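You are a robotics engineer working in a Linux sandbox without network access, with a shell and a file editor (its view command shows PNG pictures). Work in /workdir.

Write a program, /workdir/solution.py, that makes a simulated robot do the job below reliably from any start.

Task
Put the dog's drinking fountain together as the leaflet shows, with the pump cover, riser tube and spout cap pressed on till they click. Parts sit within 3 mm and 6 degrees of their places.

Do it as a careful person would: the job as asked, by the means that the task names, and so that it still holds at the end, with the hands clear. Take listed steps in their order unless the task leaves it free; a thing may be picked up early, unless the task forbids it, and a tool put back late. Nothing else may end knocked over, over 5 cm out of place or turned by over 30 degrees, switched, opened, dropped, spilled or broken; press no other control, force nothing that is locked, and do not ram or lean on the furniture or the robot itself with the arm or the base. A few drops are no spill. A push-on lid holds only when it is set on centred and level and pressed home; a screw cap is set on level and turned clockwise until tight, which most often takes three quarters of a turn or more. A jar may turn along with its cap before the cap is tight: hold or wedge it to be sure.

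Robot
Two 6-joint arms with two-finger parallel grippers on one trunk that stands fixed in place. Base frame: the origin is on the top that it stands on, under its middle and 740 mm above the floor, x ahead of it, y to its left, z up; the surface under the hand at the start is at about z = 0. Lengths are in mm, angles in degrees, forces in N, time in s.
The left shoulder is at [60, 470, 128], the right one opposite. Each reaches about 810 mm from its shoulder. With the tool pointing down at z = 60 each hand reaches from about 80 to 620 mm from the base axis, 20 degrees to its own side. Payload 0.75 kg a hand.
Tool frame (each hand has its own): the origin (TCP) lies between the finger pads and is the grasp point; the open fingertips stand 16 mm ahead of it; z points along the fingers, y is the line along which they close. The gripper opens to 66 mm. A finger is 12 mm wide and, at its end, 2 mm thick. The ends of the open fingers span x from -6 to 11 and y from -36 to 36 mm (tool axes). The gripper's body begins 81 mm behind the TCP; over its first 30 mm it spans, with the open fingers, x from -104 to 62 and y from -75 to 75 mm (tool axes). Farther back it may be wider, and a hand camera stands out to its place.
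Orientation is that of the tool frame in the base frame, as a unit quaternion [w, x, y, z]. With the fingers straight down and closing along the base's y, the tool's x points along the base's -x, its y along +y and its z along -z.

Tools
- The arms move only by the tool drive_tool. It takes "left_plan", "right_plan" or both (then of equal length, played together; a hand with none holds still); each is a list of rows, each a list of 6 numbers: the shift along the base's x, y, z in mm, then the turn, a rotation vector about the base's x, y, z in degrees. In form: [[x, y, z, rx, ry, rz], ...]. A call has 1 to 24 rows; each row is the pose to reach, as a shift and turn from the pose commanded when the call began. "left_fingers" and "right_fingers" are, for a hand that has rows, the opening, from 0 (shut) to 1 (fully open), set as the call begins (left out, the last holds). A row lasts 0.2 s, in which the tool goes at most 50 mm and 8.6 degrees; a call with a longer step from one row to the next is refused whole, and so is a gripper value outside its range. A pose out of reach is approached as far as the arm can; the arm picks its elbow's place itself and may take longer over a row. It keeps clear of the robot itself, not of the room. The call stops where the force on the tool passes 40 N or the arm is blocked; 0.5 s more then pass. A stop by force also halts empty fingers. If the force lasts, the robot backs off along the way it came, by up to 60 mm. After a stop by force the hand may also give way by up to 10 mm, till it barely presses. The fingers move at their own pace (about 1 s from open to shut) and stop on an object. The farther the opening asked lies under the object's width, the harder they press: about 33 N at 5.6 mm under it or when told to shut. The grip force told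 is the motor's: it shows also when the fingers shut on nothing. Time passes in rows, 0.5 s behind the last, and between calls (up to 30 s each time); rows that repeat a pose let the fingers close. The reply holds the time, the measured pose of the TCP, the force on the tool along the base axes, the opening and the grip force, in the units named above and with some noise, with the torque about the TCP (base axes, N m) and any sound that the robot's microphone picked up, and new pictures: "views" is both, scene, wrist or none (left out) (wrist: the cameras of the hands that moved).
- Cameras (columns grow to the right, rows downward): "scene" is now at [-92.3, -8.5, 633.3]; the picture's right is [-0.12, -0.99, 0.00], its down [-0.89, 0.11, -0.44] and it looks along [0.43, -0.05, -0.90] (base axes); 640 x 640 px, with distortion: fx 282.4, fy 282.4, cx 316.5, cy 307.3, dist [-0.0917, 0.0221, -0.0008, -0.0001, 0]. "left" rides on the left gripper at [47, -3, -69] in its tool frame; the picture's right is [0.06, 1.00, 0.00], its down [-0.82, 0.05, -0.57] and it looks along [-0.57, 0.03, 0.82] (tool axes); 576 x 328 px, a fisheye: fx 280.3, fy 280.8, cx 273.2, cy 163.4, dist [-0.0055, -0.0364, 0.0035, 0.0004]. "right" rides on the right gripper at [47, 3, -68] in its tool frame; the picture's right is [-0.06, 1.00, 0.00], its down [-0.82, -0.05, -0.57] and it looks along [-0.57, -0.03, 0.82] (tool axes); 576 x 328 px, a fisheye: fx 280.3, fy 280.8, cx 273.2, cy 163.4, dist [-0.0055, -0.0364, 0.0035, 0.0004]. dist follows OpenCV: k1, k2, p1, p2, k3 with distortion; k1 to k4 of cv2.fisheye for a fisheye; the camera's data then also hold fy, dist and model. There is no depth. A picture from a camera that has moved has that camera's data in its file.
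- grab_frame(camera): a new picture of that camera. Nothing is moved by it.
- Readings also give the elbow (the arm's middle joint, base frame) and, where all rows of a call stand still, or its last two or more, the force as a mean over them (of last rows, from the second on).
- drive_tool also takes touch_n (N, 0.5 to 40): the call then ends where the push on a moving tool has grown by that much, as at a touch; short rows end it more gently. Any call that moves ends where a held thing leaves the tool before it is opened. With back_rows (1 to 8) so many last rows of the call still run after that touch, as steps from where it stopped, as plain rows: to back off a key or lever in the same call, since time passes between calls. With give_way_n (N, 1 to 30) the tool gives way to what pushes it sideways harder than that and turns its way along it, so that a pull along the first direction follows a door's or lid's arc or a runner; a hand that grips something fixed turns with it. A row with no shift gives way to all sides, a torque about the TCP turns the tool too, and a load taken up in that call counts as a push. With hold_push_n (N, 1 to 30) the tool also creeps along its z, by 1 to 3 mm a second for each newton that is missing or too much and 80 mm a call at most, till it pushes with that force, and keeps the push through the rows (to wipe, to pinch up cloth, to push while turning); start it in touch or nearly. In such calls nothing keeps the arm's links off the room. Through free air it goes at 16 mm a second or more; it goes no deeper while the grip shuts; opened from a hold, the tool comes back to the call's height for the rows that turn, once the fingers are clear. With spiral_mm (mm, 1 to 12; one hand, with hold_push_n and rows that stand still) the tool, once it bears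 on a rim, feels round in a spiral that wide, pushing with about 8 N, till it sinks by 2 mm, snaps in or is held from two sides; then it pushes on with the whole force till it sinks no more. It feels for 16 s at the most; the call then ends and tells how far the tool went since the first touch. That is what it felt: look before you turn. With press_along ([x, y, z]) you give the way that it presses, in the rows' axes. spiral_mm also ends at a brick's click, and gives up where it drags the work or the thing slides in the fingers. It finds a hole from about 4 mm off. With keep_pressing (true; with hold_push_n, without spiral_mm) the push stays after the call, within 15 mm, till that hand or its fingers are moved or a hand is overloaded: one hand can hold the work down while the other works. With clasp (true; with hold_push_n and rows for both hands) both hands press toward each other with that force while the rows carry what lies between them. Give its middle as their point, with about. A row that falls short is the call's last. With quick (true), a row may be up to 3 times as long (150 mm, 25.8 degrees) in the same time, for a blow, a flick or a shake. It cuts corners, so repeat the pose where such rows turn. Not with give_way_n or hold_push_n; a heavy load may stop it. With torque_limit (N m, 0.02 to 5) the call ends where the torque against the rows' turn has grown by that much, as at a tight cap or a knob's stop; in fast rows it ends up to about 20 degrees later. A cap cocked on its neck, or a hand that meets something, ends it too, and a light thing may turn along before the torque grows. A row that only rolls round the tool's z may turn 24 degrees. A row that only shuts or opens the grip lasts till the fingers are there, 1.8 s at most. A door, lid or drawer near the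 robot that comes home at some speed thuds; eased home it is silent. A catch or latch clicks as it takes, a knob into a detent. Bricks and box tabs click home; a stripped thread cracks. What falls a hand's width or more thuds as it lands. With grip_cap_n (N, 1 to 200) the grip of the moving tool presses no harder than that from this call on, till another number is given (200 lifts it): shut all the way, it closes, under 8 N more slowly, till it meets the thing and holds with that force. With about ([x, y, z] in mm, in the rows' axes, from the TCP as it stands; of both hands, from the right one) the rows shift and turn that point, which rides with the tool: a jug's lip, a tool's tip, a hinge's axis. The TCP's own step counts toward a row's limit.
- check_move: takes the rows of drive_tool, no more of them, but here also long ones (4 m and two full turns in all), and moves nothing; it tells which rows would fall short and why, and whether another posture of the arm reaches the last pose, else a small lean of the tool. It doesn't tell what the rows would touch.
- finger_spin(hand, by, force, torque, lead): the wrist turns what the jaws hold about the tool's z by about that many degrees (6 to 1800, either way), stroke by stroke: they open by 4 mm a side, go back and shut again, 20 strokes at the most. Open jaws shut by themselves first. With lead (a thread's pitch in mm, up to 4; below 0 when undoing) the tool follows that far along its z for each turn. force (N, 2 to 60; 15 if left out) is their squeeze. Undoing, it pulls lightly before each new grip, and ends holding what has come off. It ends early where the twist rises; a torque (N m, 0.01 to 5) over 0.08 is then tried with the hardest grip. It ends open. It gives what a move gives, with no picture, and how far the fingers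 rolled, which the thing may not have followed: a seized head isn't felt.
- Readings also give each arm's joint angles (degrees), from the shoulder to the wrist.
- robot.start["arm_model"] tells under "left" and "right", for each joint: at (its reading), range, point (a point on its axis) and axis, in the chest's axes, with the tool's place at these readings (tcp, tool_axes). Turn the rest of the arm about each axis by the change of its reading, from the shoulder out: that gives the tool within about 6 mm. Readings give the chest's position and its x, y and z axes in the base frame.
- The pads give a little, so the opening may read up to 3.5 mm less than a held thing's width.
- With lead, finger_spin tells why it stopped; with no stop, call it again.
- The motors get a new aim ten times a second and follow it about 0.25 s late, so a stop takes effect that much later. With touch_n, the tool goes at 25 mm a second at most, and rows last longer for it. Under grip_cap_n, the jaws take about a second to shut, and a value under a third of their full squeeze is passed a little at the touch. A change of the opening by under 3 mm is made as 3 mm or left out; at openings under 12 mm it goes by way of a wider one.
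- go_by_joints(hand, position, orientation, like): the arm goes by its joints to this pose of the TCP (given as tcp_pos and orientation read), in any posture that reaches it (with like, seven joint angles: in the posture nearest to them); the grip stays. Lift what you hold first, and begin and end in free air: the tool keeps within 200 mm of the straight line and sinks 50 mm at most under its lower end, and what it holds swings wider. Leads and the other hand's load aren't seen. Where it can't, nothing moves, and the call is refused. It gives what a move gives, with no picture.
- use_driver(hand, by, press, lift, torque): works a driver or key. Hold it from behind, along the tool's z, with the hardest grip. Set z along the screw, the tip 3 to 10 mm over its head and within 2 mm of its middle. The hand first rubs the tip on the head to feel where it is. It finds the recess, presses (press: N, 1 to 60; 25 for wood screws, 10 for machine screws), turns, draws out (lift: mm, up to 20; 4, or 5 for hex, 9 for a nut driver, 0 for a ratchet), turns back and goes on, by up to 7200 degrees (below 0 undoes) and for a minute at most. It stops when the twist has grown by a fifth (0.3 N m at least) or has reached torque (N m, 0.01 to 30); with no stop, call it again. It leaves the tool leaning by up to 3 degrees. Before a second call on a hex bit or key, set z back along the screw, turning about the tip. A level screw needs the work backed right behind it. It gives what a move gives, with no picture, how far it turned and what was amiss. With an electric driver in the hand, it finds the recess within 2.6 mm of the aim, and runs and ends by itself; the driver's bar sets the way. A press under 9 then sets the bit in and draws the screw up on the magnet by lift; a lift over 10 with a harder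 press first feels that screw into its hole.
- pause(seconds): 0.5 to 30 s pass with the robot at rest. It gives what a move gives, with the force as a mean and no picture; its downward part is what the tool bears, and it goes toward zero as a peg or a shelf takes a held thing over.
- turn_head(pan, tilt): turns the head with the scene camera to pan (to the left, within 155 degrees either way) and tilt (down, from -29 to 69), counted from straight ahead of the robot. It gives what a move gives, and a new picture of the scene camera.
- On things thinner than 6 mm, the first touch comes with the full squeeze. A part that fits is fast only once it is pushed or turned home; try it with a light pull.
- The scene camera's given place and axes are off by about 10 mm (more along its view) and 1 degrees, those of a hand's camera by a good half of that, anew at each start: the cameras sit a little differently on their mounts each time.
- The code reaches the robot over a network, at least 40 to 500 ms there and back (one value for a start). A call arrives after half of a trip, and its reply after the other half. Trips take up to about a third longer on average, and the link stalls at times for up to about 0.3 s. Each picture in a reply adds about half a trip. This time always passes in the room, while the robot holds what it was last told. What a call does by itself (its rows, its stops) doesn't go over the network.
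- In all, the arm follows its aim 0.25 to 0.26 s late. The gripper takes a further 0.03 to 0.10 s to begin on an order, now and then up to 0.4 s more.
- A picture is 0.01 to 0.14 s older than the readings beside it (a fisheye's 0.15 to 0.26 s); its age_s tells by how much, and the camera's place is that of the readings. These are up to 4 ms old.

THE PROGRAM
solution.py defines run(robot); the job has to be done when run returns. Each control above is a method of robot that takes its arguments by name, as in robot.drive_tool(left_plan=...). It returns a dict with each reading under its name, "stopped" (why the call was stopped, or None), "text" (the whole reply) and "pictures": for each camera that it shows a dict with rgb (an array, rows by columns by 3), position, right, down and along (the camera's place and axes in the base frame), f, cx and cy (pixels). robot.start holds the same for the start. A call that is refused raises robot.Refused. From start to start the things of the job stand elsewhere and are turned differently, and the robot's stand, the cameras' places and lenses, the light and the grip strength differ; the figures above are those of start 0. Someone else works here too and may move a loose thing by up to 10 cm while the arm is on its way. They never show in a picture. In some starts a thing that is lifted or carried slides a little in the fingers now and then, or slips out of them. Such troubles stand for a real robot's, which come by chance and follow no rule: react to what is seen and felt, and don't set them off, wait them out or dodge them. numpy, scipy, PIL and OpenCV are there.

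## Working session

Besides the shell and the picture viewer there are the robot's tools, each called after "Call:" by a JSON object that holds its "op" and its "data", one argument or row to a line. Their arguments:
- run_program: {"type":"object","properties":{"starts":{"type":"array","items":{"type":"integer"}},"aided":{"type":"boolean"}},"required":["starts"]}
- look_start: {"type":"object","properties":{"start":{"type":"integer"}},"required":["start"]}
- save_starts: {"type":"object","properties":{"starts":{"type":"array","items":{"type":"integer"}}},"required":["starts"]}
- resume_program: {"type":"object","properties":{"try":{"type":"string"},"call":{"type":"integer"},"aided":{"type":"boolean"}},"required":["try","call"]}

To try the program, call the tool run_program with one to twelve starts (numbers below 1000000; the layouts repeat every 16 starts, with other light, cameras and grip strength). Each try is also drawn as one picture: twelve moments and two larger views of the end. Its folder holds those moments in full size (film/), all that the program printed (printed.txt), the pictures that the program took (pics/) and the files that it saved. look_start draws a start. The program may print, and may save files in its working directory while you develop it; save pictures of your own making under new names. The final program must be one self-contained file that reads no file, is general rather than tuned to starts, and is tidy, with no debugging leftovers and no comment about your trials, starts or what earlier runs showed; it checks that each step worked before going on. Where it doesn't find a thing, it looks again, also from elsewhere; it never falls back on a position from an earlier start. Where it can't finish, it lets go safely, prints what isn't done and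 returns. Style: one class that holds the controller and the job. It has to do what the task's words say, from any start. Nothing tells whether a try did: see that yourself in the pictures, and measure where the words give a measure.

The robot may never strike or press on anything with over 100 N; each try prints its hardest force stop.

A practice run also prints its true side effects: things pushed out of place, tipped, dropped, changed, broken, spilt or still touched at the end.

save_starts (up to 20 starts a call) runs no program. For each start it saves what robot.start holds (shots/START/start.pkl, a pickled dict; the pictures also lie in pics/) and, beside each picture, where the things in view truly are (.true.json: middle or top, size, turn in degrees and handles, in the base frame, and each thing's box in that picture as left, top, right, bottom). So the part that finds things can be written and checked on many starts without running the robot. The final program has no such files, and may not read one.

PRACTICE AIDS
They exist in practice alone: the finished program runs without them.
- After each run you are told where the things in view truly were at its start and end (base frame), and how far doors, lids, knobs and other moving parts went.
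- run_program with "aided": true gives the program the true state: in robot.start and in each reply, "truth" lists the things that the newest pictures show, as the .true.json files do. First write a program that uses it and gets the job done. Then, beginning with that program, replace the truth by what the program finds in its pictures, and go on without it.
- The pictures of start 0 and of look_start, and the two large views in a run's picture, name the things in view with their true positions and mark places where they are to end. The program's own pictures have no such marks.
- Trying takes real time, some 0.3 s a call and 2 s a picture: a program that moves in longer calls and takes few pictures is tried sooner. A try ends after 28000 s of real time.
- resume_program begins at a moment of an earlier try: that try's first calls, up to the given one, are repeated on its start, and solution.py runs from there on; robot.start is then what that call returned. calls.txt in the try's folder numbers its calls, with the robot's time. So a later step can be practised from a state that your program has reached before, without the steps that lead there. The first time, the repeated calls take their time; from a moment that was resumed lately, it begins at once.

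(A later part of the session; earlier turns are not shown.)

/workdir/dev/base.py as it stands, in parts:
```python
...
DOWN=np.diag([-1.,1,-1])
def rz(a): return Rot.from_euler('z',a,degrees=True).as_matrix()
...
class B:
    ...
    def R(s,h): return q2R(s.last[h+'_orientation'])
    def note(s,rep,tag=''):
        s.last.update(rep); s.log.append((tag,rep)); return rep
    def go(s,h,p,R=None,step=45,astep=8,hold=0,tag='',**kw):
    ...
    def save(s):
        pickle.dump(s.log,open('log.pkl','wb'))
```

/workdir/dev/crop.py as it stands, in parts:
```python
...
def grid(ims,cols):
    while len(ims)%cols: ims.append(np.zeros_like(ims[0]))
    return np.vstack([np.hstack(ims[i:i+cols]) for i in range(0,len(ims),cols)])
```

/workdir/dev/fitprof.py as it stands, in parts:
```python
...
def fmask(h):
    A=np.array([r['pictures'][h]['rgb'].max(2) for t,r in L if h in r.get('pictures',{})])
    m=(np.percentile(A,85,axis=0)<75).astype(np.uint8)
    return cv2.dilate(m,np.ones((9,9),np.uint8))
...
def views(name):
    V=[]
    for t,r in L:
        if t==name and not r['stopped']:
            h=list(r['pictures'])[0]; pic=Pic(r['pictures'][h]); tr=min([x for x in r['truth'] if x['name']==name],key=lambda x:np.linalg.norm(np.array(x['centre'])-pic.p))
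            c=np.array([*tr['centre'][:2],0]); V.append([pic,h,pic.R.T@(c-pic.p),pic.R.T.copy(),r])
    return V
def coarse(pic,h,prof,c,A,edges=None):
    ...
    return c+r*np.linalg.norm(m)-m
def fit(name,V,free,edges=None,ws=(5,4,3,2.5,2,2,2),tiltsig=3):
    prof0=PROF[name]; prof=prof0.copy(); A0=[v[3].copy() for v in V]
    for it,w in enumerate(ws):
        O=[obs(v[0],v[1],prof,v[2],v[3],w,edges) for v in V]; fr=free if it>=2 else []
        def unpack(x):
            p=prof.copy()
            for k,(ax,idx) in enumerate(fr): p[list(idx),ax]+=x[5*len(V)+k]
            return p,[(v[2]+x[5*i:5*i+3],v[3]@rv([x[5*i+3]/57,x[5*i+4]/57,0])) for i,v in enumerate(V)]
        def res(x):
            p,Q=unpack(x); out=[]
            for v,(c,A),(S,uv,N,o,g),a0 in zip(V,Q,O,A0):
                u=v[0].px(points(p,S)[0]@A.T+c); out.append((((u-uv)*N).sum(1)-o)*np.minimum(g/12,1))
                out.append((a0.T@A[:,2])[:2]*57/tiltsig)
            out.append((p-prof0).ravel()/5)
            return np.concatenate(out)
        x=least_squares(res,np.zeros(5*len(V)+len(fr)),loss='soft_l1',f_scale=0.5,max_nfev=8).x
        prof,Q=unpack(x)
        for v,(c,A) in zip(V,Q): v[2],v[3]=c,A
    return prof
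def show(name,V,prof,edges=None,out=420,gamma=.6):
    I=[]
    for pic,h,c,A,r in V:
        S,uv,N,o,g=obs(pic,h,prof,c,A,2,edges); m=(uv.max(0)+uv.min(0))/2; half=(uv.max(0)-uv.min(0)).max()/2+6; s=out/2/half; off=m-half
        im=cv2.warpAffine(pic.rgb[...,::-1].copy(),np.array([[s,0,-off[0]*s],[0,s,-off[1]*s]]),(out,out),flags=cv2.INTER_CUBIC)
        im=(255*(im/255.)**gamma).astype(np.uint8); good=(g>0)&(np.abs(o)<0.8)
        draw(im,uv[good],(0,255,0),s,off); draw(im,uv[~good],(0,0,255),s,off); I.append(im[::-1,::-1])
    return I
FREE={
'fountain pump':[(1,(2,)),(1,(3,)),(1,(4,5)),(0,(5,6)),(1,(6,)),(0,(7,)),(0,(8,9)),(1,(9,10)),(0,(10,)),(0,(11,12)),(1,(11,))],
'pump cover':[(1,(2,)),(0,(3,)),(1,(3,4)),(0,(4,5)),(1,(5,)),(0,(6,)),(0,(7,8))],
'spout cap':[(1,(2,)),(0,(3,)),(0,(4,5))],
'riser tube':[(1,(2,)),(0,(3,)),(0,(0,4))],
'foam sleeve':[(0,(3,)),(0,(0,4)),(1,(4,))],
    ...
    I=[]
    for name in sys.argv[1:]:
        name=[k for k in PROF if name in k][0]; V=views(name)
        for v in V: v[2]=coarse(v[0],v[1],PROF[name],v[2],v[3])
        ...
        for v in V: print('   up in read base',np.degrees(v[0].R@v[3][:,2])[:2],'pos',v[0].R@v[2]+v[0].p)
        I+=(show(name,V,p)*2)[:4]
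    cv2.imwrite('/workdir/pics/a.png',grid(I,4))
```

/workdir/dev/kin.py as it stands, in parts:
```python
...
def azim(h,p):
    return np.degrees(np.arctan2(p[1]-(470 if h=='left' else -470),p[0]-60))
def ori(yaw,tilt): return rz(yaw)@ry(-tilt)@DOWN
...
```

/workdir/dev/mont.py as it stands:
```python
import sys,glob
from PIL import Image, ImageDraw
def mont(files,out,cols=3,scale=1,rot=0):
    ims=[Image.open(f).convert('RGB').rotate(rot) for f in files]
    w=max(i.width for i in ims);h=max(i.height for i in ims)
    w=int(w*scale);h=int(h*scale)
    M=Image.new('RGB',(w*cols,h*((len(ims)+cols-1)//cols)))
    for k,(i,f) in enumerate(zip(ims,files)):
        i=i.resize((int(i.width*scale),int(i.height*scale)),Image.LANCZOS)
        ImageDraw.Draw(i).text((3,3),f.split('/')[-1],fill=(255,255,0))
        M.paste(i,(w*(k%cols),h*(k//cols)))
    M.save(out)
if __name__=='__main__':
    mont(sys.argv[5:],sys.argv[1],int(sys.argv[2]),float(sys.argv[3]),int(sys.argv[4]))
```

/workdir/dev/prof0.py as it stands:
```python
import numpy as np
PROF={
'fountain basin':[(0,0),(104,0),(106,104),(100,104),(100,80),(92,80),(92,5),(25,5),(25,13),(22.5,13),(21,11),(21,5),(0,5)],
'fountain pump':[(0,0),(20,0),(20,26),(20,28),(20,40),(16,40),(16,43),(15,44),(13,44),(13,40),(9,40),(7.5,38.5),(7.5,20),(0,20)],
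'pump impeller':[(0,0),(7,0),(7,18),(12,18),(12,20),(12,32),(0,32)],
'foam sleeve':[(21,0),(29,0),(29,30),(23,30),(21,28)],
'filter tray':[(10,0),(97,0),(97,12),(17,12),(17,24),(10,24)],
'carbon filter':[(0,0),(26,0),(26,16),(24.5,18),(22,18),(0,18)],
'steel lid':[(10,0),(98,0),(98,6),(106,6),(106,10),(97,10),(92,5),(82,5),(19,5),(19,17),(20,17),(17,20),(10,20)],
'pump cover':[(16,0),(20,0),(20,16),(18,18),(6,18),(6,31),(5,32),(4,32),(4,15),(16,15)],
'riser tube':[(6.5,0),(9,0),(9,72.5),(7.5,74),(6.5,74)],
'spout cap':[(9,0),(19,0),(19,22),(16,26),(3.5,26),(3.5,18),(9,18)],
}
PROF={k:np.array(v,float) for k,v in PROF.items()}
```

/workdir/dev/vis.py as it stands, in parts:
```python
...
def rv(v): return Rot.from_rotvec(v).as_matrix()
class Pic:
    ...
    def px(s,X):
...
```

View /workdir/pics/a.png

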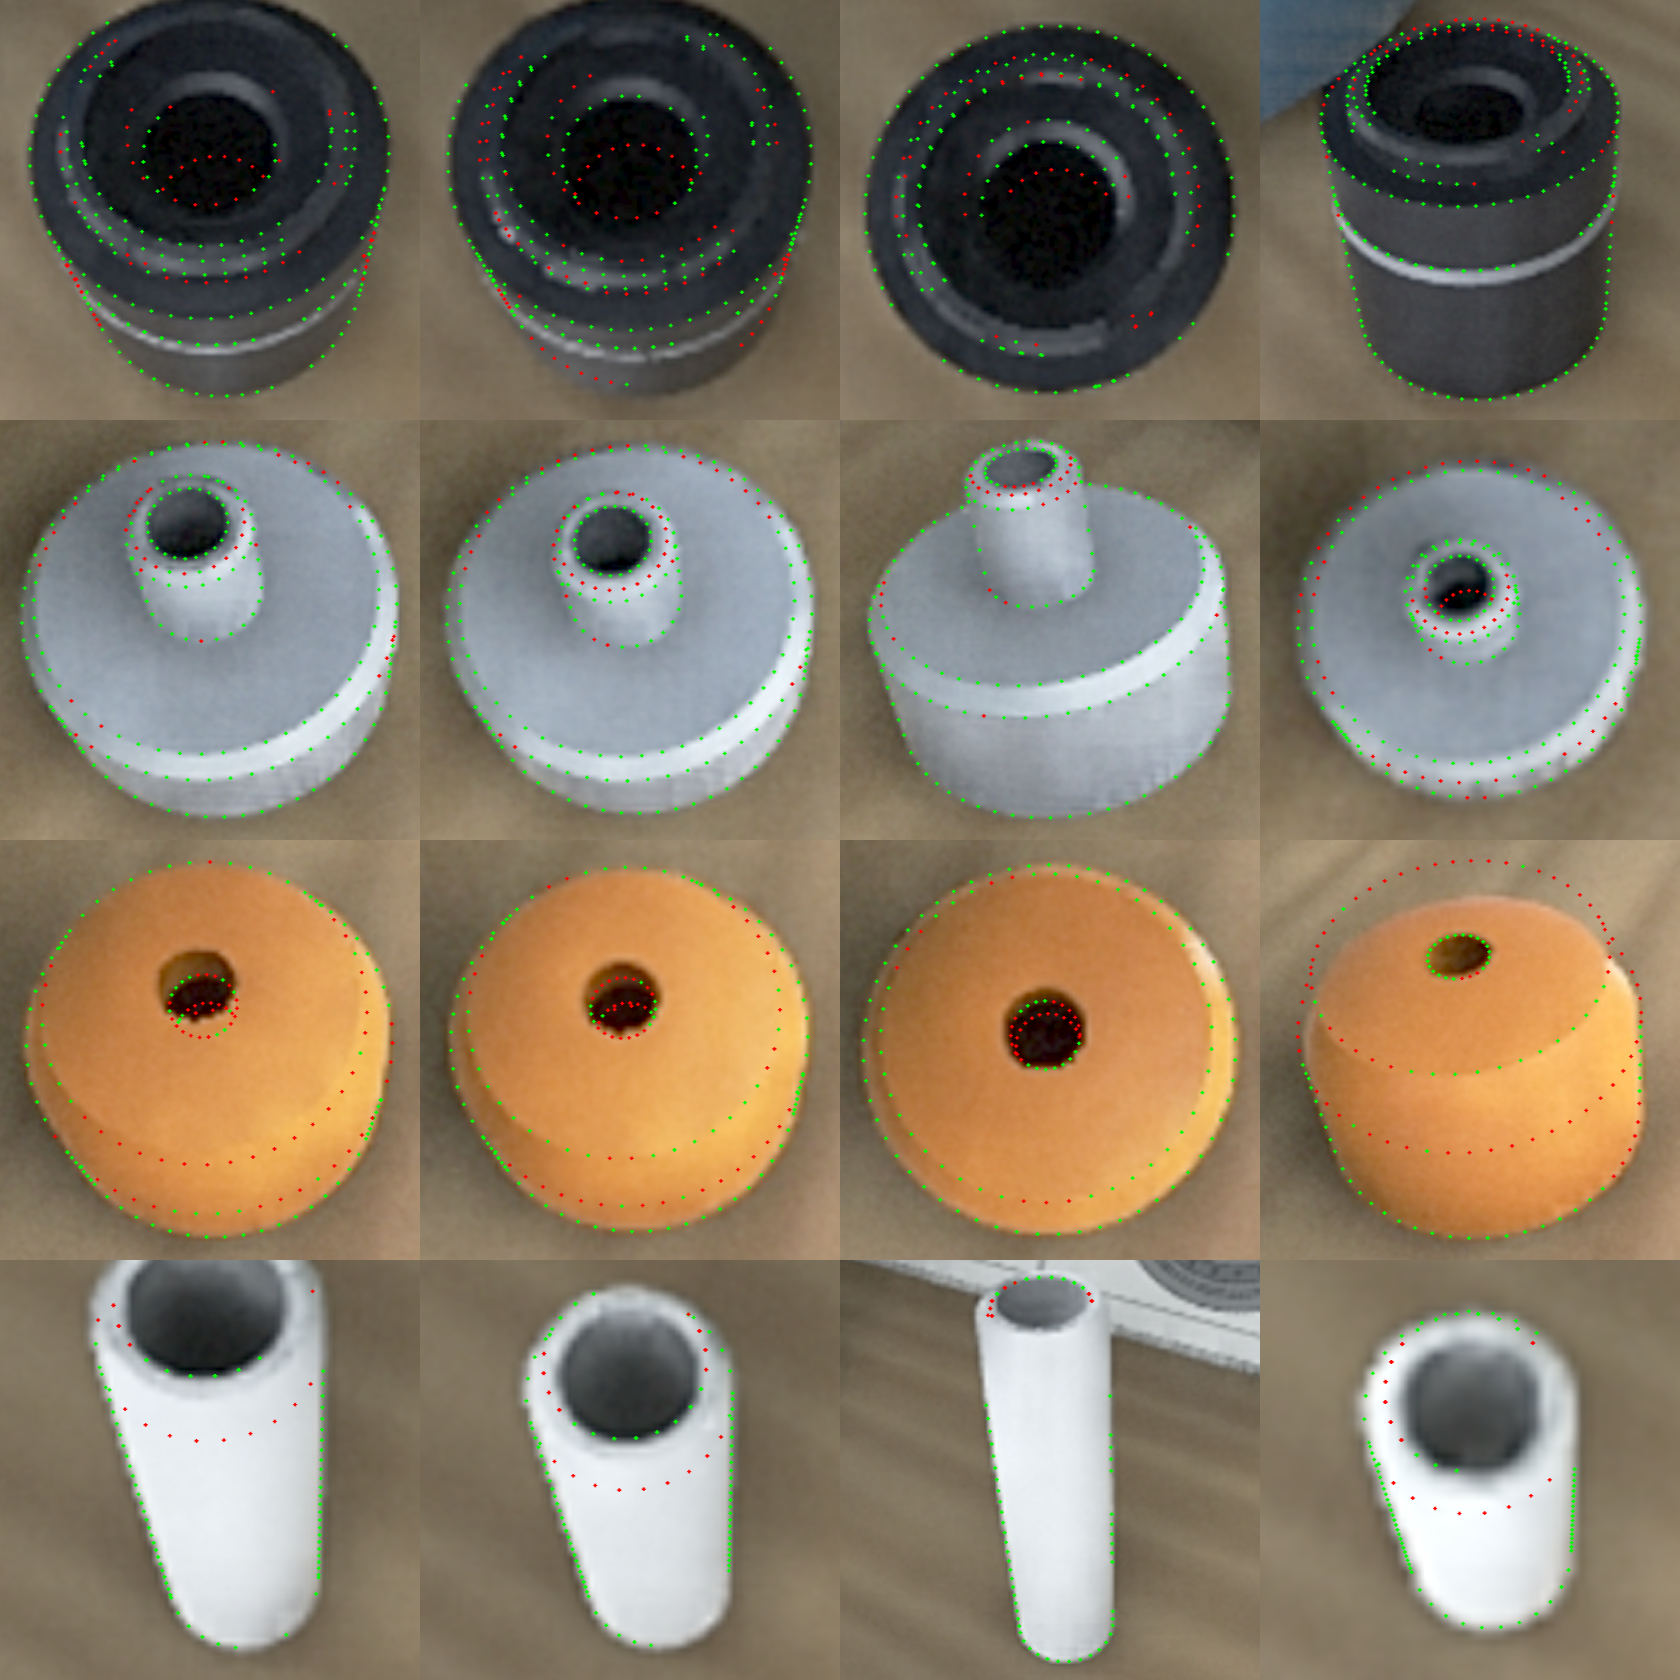

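```bash
cd /workdir; python3 - <<'E'
s=open('dev/fitprof.py').read()
s=s.replace("m=(np.percentile(A,85,axis=0)<75).astype(np.uint8)","m=(np.percentile(A,85,axis=0)<75).astype(np.uint8); m[:,205:355]=0")
s=s.replace("'spout cap':[(1,(2,)),(0,(3,)),(0,(4,5))]","'spout cap':[(1,(2,)),(0,(3,)),(1,(3,)),(0,(4,5))]")
s=s.replace("[(1,(2,)),(1,(3,)),(1,(4,5)),(0,(5,6)),(1,(6,)),(0,(7,)),(0,(8,9)),(1,(9,10)),(0,(10,)),(0,(11,12)),(1,(11,))]","[(0,(5,6)),(1,(6,)),(0,(7,)),(0,(8,9)),(0,(10,)),(0,(11,12)),(1,(11,))]")
s=s.replace("'riser tube':[(1,(2,)),(0,(3,)),(0,(0,4))]","'riser tube':[(0,(0,4))]")
s=s.replace("I+=(show(name,V,p)*2)[:4]","I+=(show(name,V,p,out=OUT)*2)[:NV]").replace("grid(I,4)","grid(I,NV)").replace("    I=[]\n    for name in sys.argv[1:]","    I=[];OUT=int(sys.argv[1]);NV=int(sys.argv[2])\n    for name in sys.argv[3:]")
open('dev/fitprof.py','w').write(s)
s=open('dev/prof0.py').read()
s=s.replace("(19,22),(16,26),(3.5,26)","(19,18),(16,23),(3.5,26)").replace("(20,26),(20,28)","(20,27),(20,29)").replace("(6.5,0),(9,0),(9,72.5),(7.5,74),(6.5,74)","(6.2,0),(9,0),(9,72),(7.5,74),(6.2,74)")
open('dev/prof0.py','w').write(s)
E
python3 dev/fitprof.py 330 4 'fountain pump' cap riser foam carbon impeller
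```

```text
fountain pump [(0.0, 0.0), (20.0, 0.0), (20.0, 27.0), (20.0, 29.0), (20.0, 40.0), (16.2, 40.0), (16.2, 42.9), (15.2, 44.0), (13.6, 44.0), (13.6, 40.0), (9.0, 40.0), (7.5, 38.0), (7.5, 20.0), (0.0, 20.0)]
   up in read base [-2.  -1.2] pos [ 332.2 -188.8   -3.7]
   up in read base [-2.7 -1. ] pos [ 333.9 -188.2   -4.1]
   up in read base [-2.4 -0.1] pos [ 331.2 -191.6   -7.9]
   up in read base [-2.1 -2.2] pos [ 332.6 -187.8    2.4]
   up in read base [-1.6 -1.4] pos [ 337.  -185.6   -5.9]
spout cap [(9.0, 0.0), (19.0, 0.0), (19.0, 15.7), (15.8, 22.7), (3.7, 26.0), (3.7, 18.0), (9.0, 18.0)]
   up in read base [ 4.  -0.1] pos [183.4 263.6   5.7]
   up in read base [ 4.2 -0.3] pos [180.4 263.3   5.9]
   up in read base [ 1.5 -2.4] pos [185.6 260.9   9. ]
   up in read base [6.8 1.5] pos [188.9 268.7  -2.4]
   up in read base [ 5.3 -0.2] pos [171.1 263.4   6.3]
riser tube [(6.0, 0.0), (9.0, 0.0), (9.0, 72.0), (7.5, 74.0), (6.0, 74.0)]
   up in read base [-2.5 -1. ] pos [ 483.6 -208.7   -0.6]
   up in read base [-2.3 -0.7] pos [ 484.5 -208.8   -0.4]
   up in read base [-2.8 -1.6] pos [ 482.6 -208.6    4. ]
   up in read base [-2.5 -0.9] pos [ 487.3 -207.8    2.8]
foam sleeve [(20.9, 0.0), (29.0, 0.0), (29.0, 30.0), (21.9, 30.0), (20.9, 27.6)]
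   up in read base [5.4 1. ] pos [445.9 125.5   4.8]
   up in read base [5.4 0.9] pos [444.7 125.    4.8]
   up in read base [-2.5  0.6] pos [455.9 131.5  -5.3]
   up in read base [6.2 0.5] pos [435.3 123.1   4.8]
carbon filter [(0.0, 0.0), (26.0, 0.0), (26.0, 15.7), (24.5, 18.0), (21.9, 18.0), (0.0, 18.0)]
   up in read base [-0.2 -2.7] pos [164.2  55.5  -2.9]
   up in read base [ 0.3 -3.2] pos [164.6  56.1  -3.5]
   up in read base [-1.7  2.4] pos [163.9  54.6   3.1]
   up in read base [ 0.7 -3.2] pos [166.   59.3  -4.1]
pump impeller [(0.0, 0.0), (7.5, 0.0), (7.5, 19.6), (12.0, 19.6), (12.0, 19.7), (12.0, 32.0), (0.0, 32.0)]
   up in read base [-0.   1.9] pos [242.5 174.1   1.4]
   up in read base [-4.3 10.9] pos [242.1 169.7  -1.1]
   up in read base [-0.3 -0.7] pos [243.9 173.8  -5.1]
   up in read base [6.  4.1] pos [252.2 175.8 -10.5]
   up in read base [-5.1  4.2] pos [234.  172.2 -14.5]
```

View /workdir/pics/a.png

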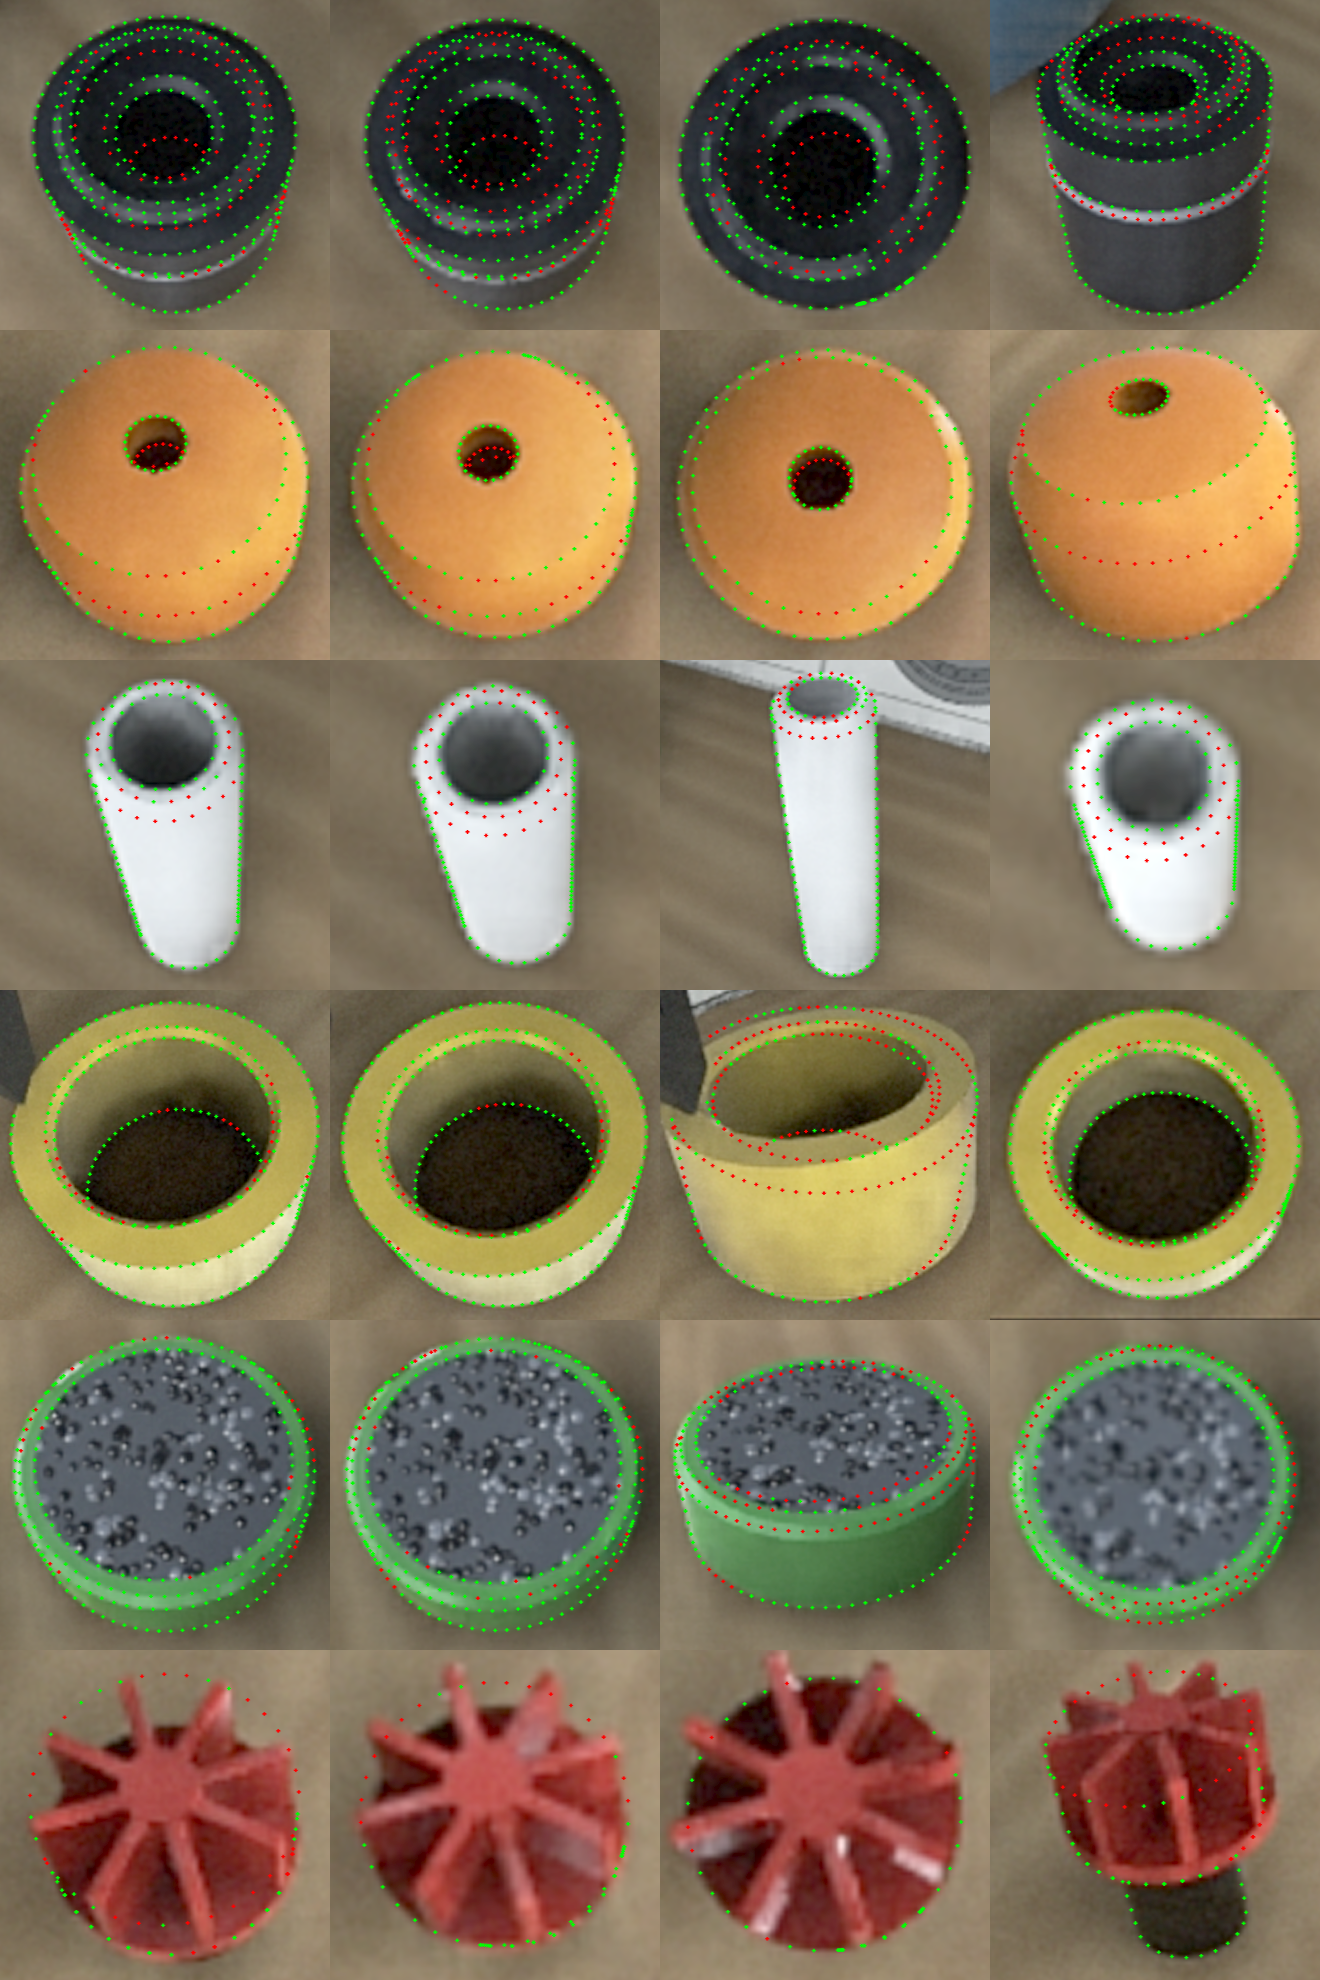

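```bash
cd /workdir; python3 - <<'E'
s=open('dev/fitprof.py').read()
s=s.replace("V.append([pic,h,pic.R.T@(c-pic.p),pic.R.T.copy(),r])","az=np.arctan2(c[1]-(470 if h=='left' else -470),c[0]-60); u=rv([0,0,az])@np.radians([3.3,4.3,0] if h=='left' else [-2.6,0.3,0]); V.append([pic,h,pic.R.T@(c-pic.p),pic.R.T@rv([-u[1],u[0],0]),r])")
s=s.replace("ws=(5,4,3,2.5,2,2,2)","ws=(8,6,5,4,4,3,3,2.5,2,2,2)").replace("if it>=2","if it>=3")
open('dev/fitprof.py','w').write(s)
E
python3 dev/fitprof.py 560 3 tray lid basin
```

```text
filter tray [(9.5, 0.0), (97.0, 0.0), (97.0, 11.1), (16.0, 11.1), (16.0, 24.0), (9.5, 24.0)]
   up in read base [4.8 3.1] pos [530.  311.1   3.6]
   up in read base [4.7 2.9] pos [528.9 310.3   3.3]
   up in read base [ 3.9 -0. ] pos [534.7 311.8   6.7]
   up in read base [5.8 4.1] pos [523.3 314.9   0.9]
   up in read base [4.8 3.3] pos [518.8 304.5   4.1]
steel lid [(9.0, 0.0), (98.0, 0.0), (98.0, 6.0), (106.0, 5.6), (106.0, 5.7), (98.3, 5.7), (89.1, 3.3), (82.1, 3.3), (18.0, 4.5), (18.0, 11.5), (20.1, 11.5), (17.3, 20.0), (9.0, 20.0)]
   up in read base [-5.3 -0.2] pos [ 450.9 -417.5    0.5]
   up in read base [-5.8 -0.1] pos [ 452.5 -417.8    1.7]
   up in read base [-2.2  0.7] pos [ 447.9 -418.6    3.9]
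   up in read base [-4.3 -0.6] pos [ 449.5 -417.1    4.5]
   up in read base [-2.4  0.3] pos [ 454.9 -418.4   -1.4]
fountain basin [(0.0, 0.0), (104.0, 0.0), (106.0, 104.0), (100.7, 104.0), (99.3, 74.7), (92.2, 74.7), (83.8, 6.4), (25.1, 6.4), (25.1, 12.9), (20.8, 12.9), (23.0, 7.3), (23.0, 6.4), (0.0, 6.4)]
   up in read base [-1.6 -1.4] pos [340.1 -24.4  -4.9]
   up in read base [-1.6 -1.5] pos [338.8 -25.7  -3.8]
   up in read base [-1.5 -1.5] pos [337.7 -26.7  -3.3]
   up in read base [-0.3 -1.8] pos [336.5 -31.6  -0.5]
   up in read base [-1.8 -1.4] pos [338.2 -27.1  -6.5]
```

View /workdir/pics/a.png

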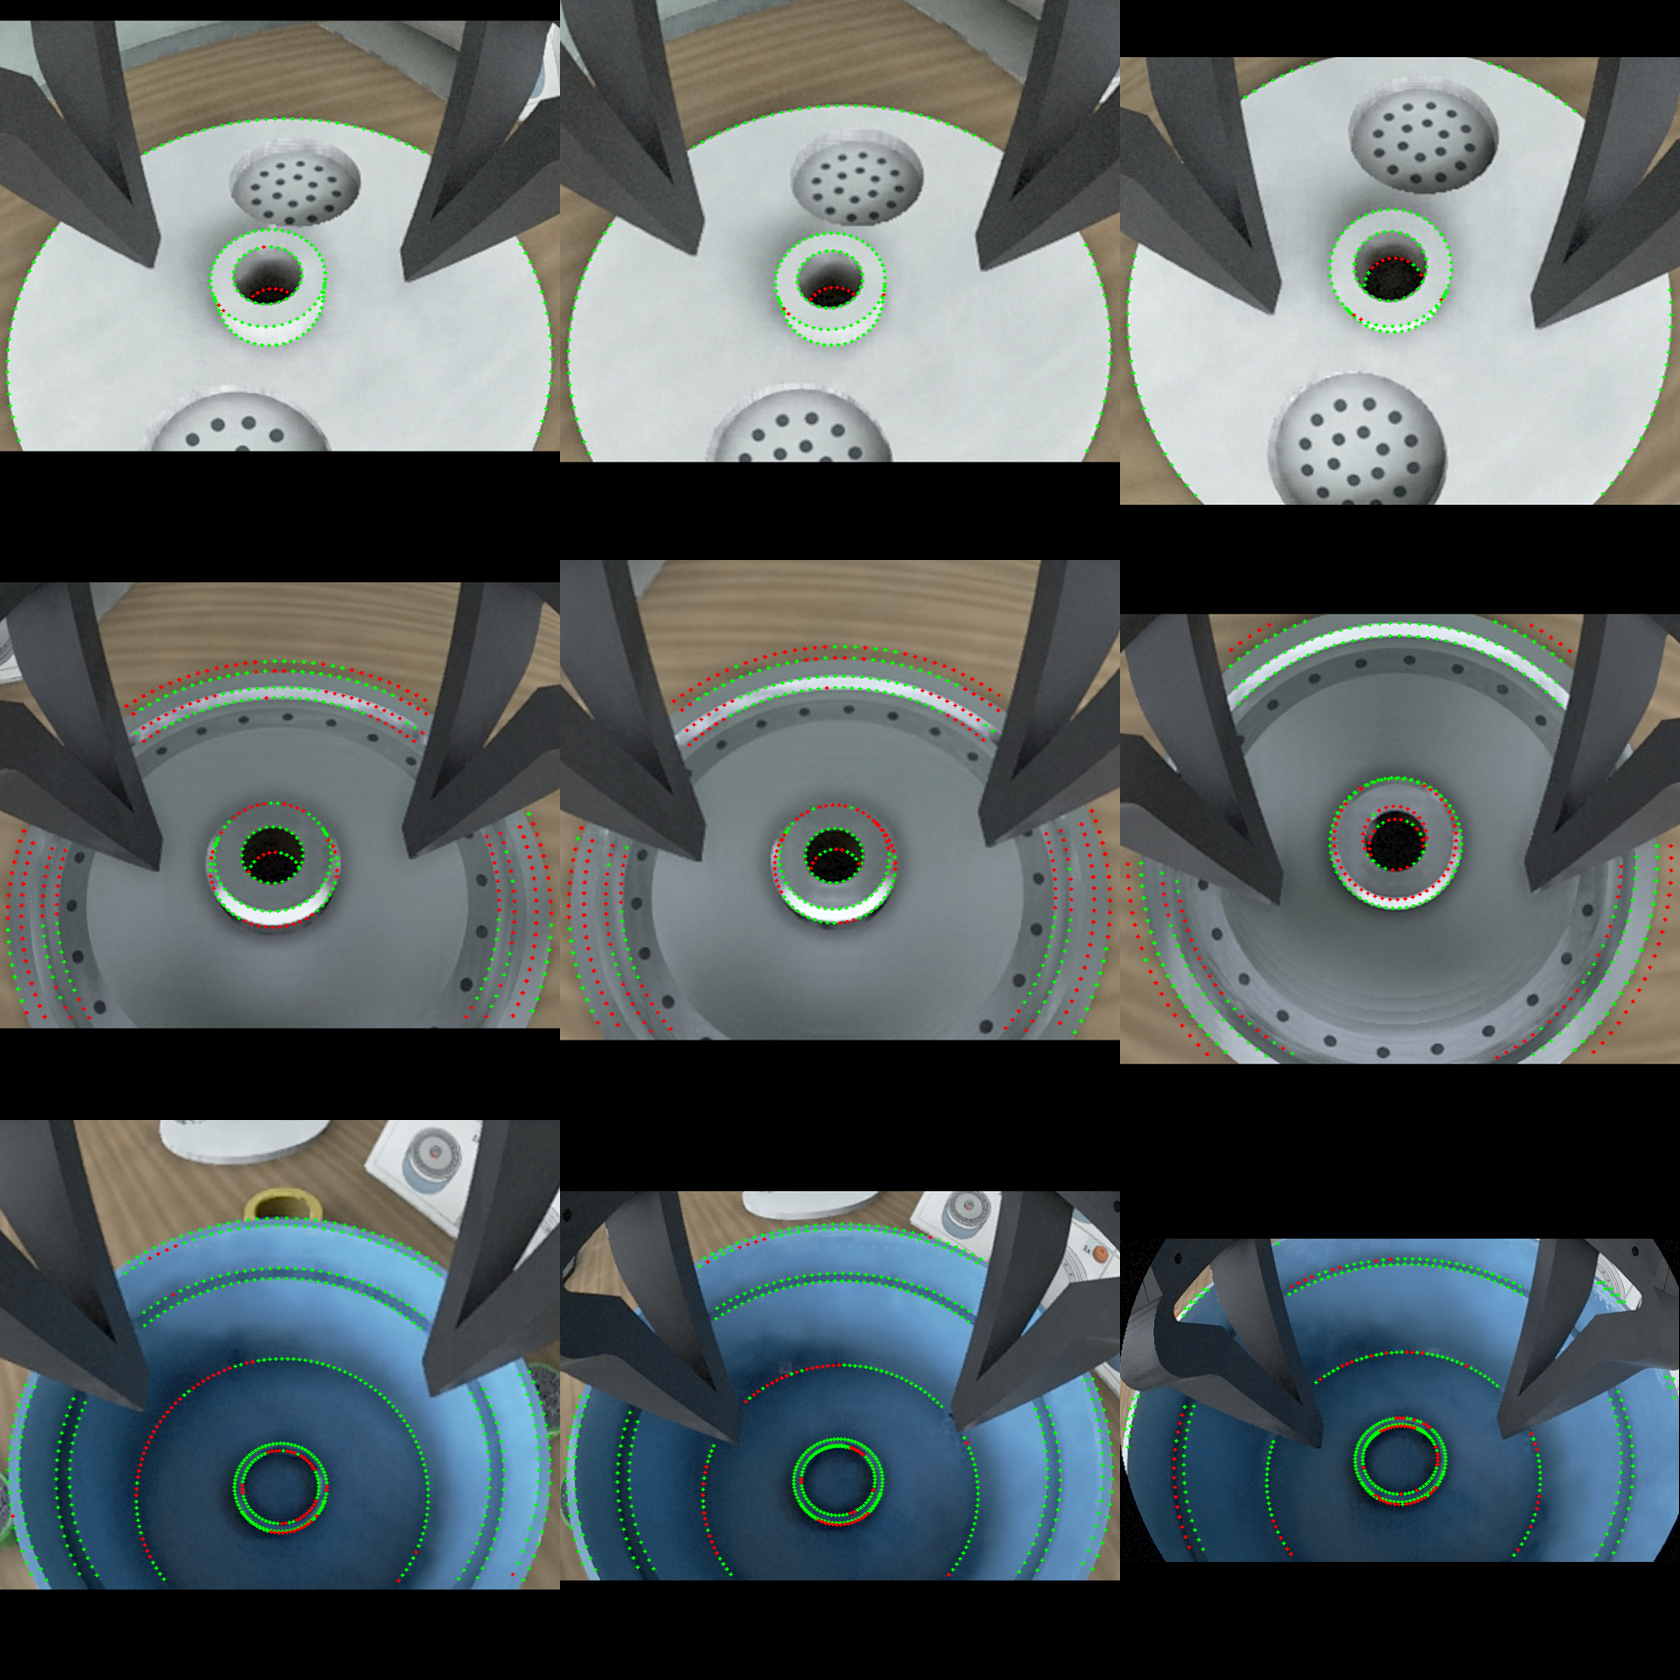

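```bash
cd /workdir; cat > dev/fitlid.py <<'E'
import sys; sys.path.insert(0,'/workdir/dev')
from fitprof import *
name='steel lid'
PROF[name]=np.array([(9.5,0),(98,0),(106,3),(106,5),(9.5,5),(9.5,20)],float)
PROF[name]=np.array([(9.5,0),(106,0),(106,8),(20,8),(20,17),(17,20),(9.5,20)],float)
V=views(name)
for v in V: v[2]=coarse(v[0],v[1],PROF[name],v[2],v[3],[2,6])
p=fit(name,V,[(1,(2,3)),(0,(0,6))],[2,6],tiltsig=0.05); print(p)
for v in V: print('   up in read base',np.degrees(v[0].R@v[3][:,2])[:2],'pos',v[0].R@v[2]+v[0].p)
I=[]
for pic,h,c,A,r in V:
    C=A.T@(-c); pc=np.arctan2(C[1],C[0])
    R,F=np.meshgrid(np.arange(0,115,.125),pc+np.radians(np.arange(0,360,1.2)))
    X=np.stack([R*np.cos(F),R*np.sin(F),0*R+p[2,1]],-1)@A.T+c; uv=pic.px(X).astype(np.float32)
    im=cv2.remap(pic.rgb[...,::-1].copy(),uv[...,0],uv[...,1],cv2.INTER_CUBIC); im=(255*(im/255.)**.7).astype(np.uint8)
    for k in range(0,115,10): cv2.line(im,(8*k,0),(8*k,8),(0,255,255)); cv2.line(im,(8*k,146),(8*k,154),(0,255,255))
    I.append(im); print(C)
cv2.imwrite('/workdir/pics/a.png',grid(I[:4],2))
E
python3 dev/fitlid.py
```

```text
[[  9.3   0. ]
 [106.    0. ]
 [106.    6. ]
 [ 20.    6. ]
 [ 20.   17. ]
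 [ 17.   20. ]
 [  9.3  20. ]]
   up in read base [-2.6 -0. ] pos [ 450.8 -417.5   -1.7]
   up in read base [-2.6 -0. ] pos [ 445.4 -417.9   -6.6]
   up in read base [-2.6  0.5] pos [ 448.9 -418.7   -5.9]
   up in read base [-2.6 -0.3] pos [ 450.  -417.     3.7]
   up in read base [-2.6 -0. ] pos [ 455.  -418.5   -2.2]
[-48.6  -7.6 123.5]
[-44.2  -7.4 154.3]
[-14.3  -3.  137.1]
[-92.  -11.9  85.8]
[-48.4  -5.8 227. ]
```

View /workdir/pics/a.png

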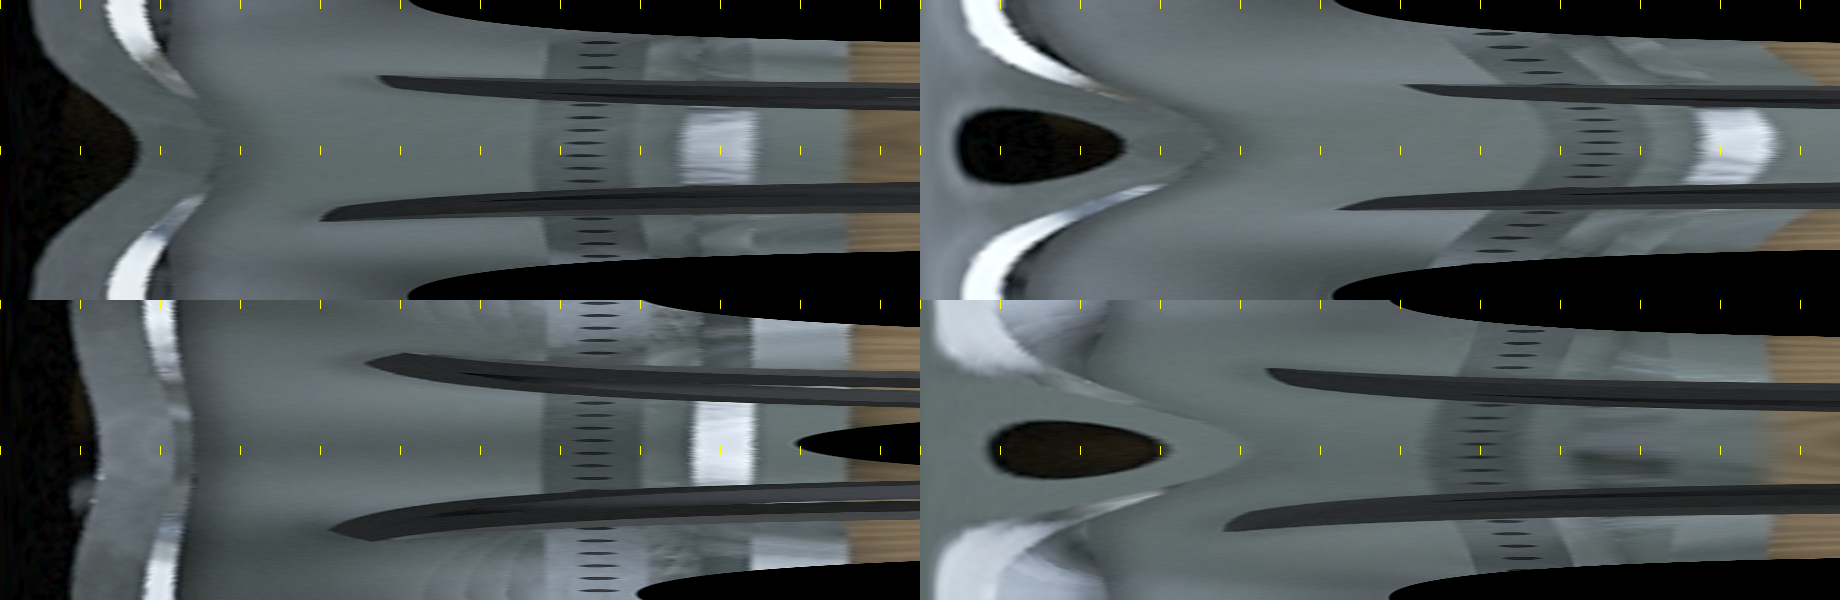

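```bash
cd /workdir; cat > dev/e4.py <<'E'
def run(robot):
    b=B(robot)
    T={}
    for t in robot.start['truth']: T.setdefault(t['name'],[]).append(t)
    b.go('left',[300,350,200],DOWN)
    b.go('right',[300,-350,200],DOWN)
    h='left'; c=np.array(T['filter tray'][0]['centre']); az=azim(h,c)
    b.go(h,[c[0],c[1],150],ori(az,0))
    for f in (1,.75,.5,.25,0,1):
        b.go(h,[c[0],c[1]+10,52],ori(az,0),hold=6,views='wrist',tag='fing',fingers=f)
    b.go(h,[c[0],c[1],150],ori(az,0))
    b.go(h,[250,170,230],ori(-70,45))
    for yaw in (0,90,-90):
        b.go('right',[250,30,180],ori(70+yaw,0) ,hold=2)
        b.note(robot.grab_frame(camera='left'),'gripper')
    b.go(h,[300,350,200],DOWN)
    h='right'; c=np.array(T['fountain basin'][0]['centre']); c[2]=0; az=azim(h,c); u=rz(az)[:,0]; v=rz(az)[:,1]; z=np.array([0,0,1.])
    b.go(h,c+160*z,ori(az,0))
    for d in (-u,u,-v,v,-z,z):
        b.go(h,c+140*z+15*d,ori(az,0)); b.go(h,c+140*z,ori(az,0),hold=3,views='wrist',tag='hyst')
    for yaw,tilt in ((10,0),(-10,0),(0,8),(0,-8)):
        b.go(h,c+140*z,ori(az+yaw,tilt)); b.go(h,c+140*z,ori(az,0),hold=3,views='wrist',tag='hyst')
    for yaw,tilt in ((45,0),(90,0),(90,15),(45,15),(0,15),(0,30),(-45,15),(-90,15),(-90,0),(-45,0),(0,-15)):
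        b.go(h,c+150*z,ori(az+yaw,tilt),hold=3,views='wrist',tag='var')
    for d in (-70*u+150*z,-150*u+160*z,-70*u+50*v+170*z,-70*u-50*v+170*z,200*z,150*z,100*z,70*z,150*z):
        b.go(h,c+d,ori(az,0),hold=3,views='wrist',tag='var')
    b.go(h,[300,-350,200],DOWN)
    b.save()
E
cat dev/base.py dev/kin.py dev/e4.py > solution.py
```

```text
(no output)
```

Call:
{"op": "run_program", "data": {
  "starts": [9],
  "aided": true
}}

```text
start 9: the program ran to its end; ended at 108 s after 61 calls; force stops 0; side effects: none; picture: runs/006_start9/film.png
truly, at the start (base frame, mm): fountain basin middle [260.0, -126.0, 52.0], turned -91.0 degrees; fountain pump middle [130.0, 87.0, 22.0], turned 107.0 degrees; pump impeller middle [269.0, 28.0, 16.0], turned -54.0 degrees; foam sleeve middle [422.0, 0.0, 15.0], turned 104.0 degrees; filter tray middle [368.0, 173.0, 12.0], turned 1.0 degrees; carbon filter middle [186.0, -306.0, 9.0], turned 110.0 degrees; carbon filter middle [417.0, -156.0, 9.0], turned 11.0 degrees; steel lid middle [412.0, -468.0, 10.0], turned 162.0 degrees; pump cover middle [55.0, 172.0, 16.0], turned -111.0 degrees; riser tube middle [262.0, -265.0, 37.0], turned -67.0 degrees; spout cap middle [206.0, 204.0, 13.0], turned -149.0 degrees; leaflet middle [602.0, -85.0, 133.0], turned -89.0 degrees
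truly, at the end (base frame, mm): fountain basin middle [260.0, -126.0, 52.0], turned -91.0 degrees; fountain pump middle [130.0, 87.0, 22.0], turned 107.0 degrees; pump impeller middle [269.0, 28.0, 16.0], turned -54.0 degrees; foam sleeve middle [422.0, 0.0, 15.0], turned 104.0 degrees; filter tray middle [368.0, 173.0, 12.0], turned 1.0 degrees; carbon filter middle [186.0, -306.0, 9.0], turned 110.0 degrees; carbon filter middle [417.0, -156.0, 9.0], turned 11.0 degrees; steel lid middle [412.0, -468.0, 10.0], turned 162.0 degrees; pump cover middle [55.0, 172.0, 16.0], turned -111.0 degrees; riser tube middle [262.0, -265.0, 37.0], turned -67.0 degrees; spout cap middle [206.0, 204.0, 13.0], turned -149.0 degrees; leaflet middle [602.0, -85.0, 133.0], turned -89.0 degrees
```

```bash
cd /workdir; d=$(ls -d runs/*|tail -1); echo $d; python3 dev/mont.py pics/a.png 3 1 0 $(ls $d/pics/0*_left.png | tail -n +2)
```

```text
runs/006_start9
```

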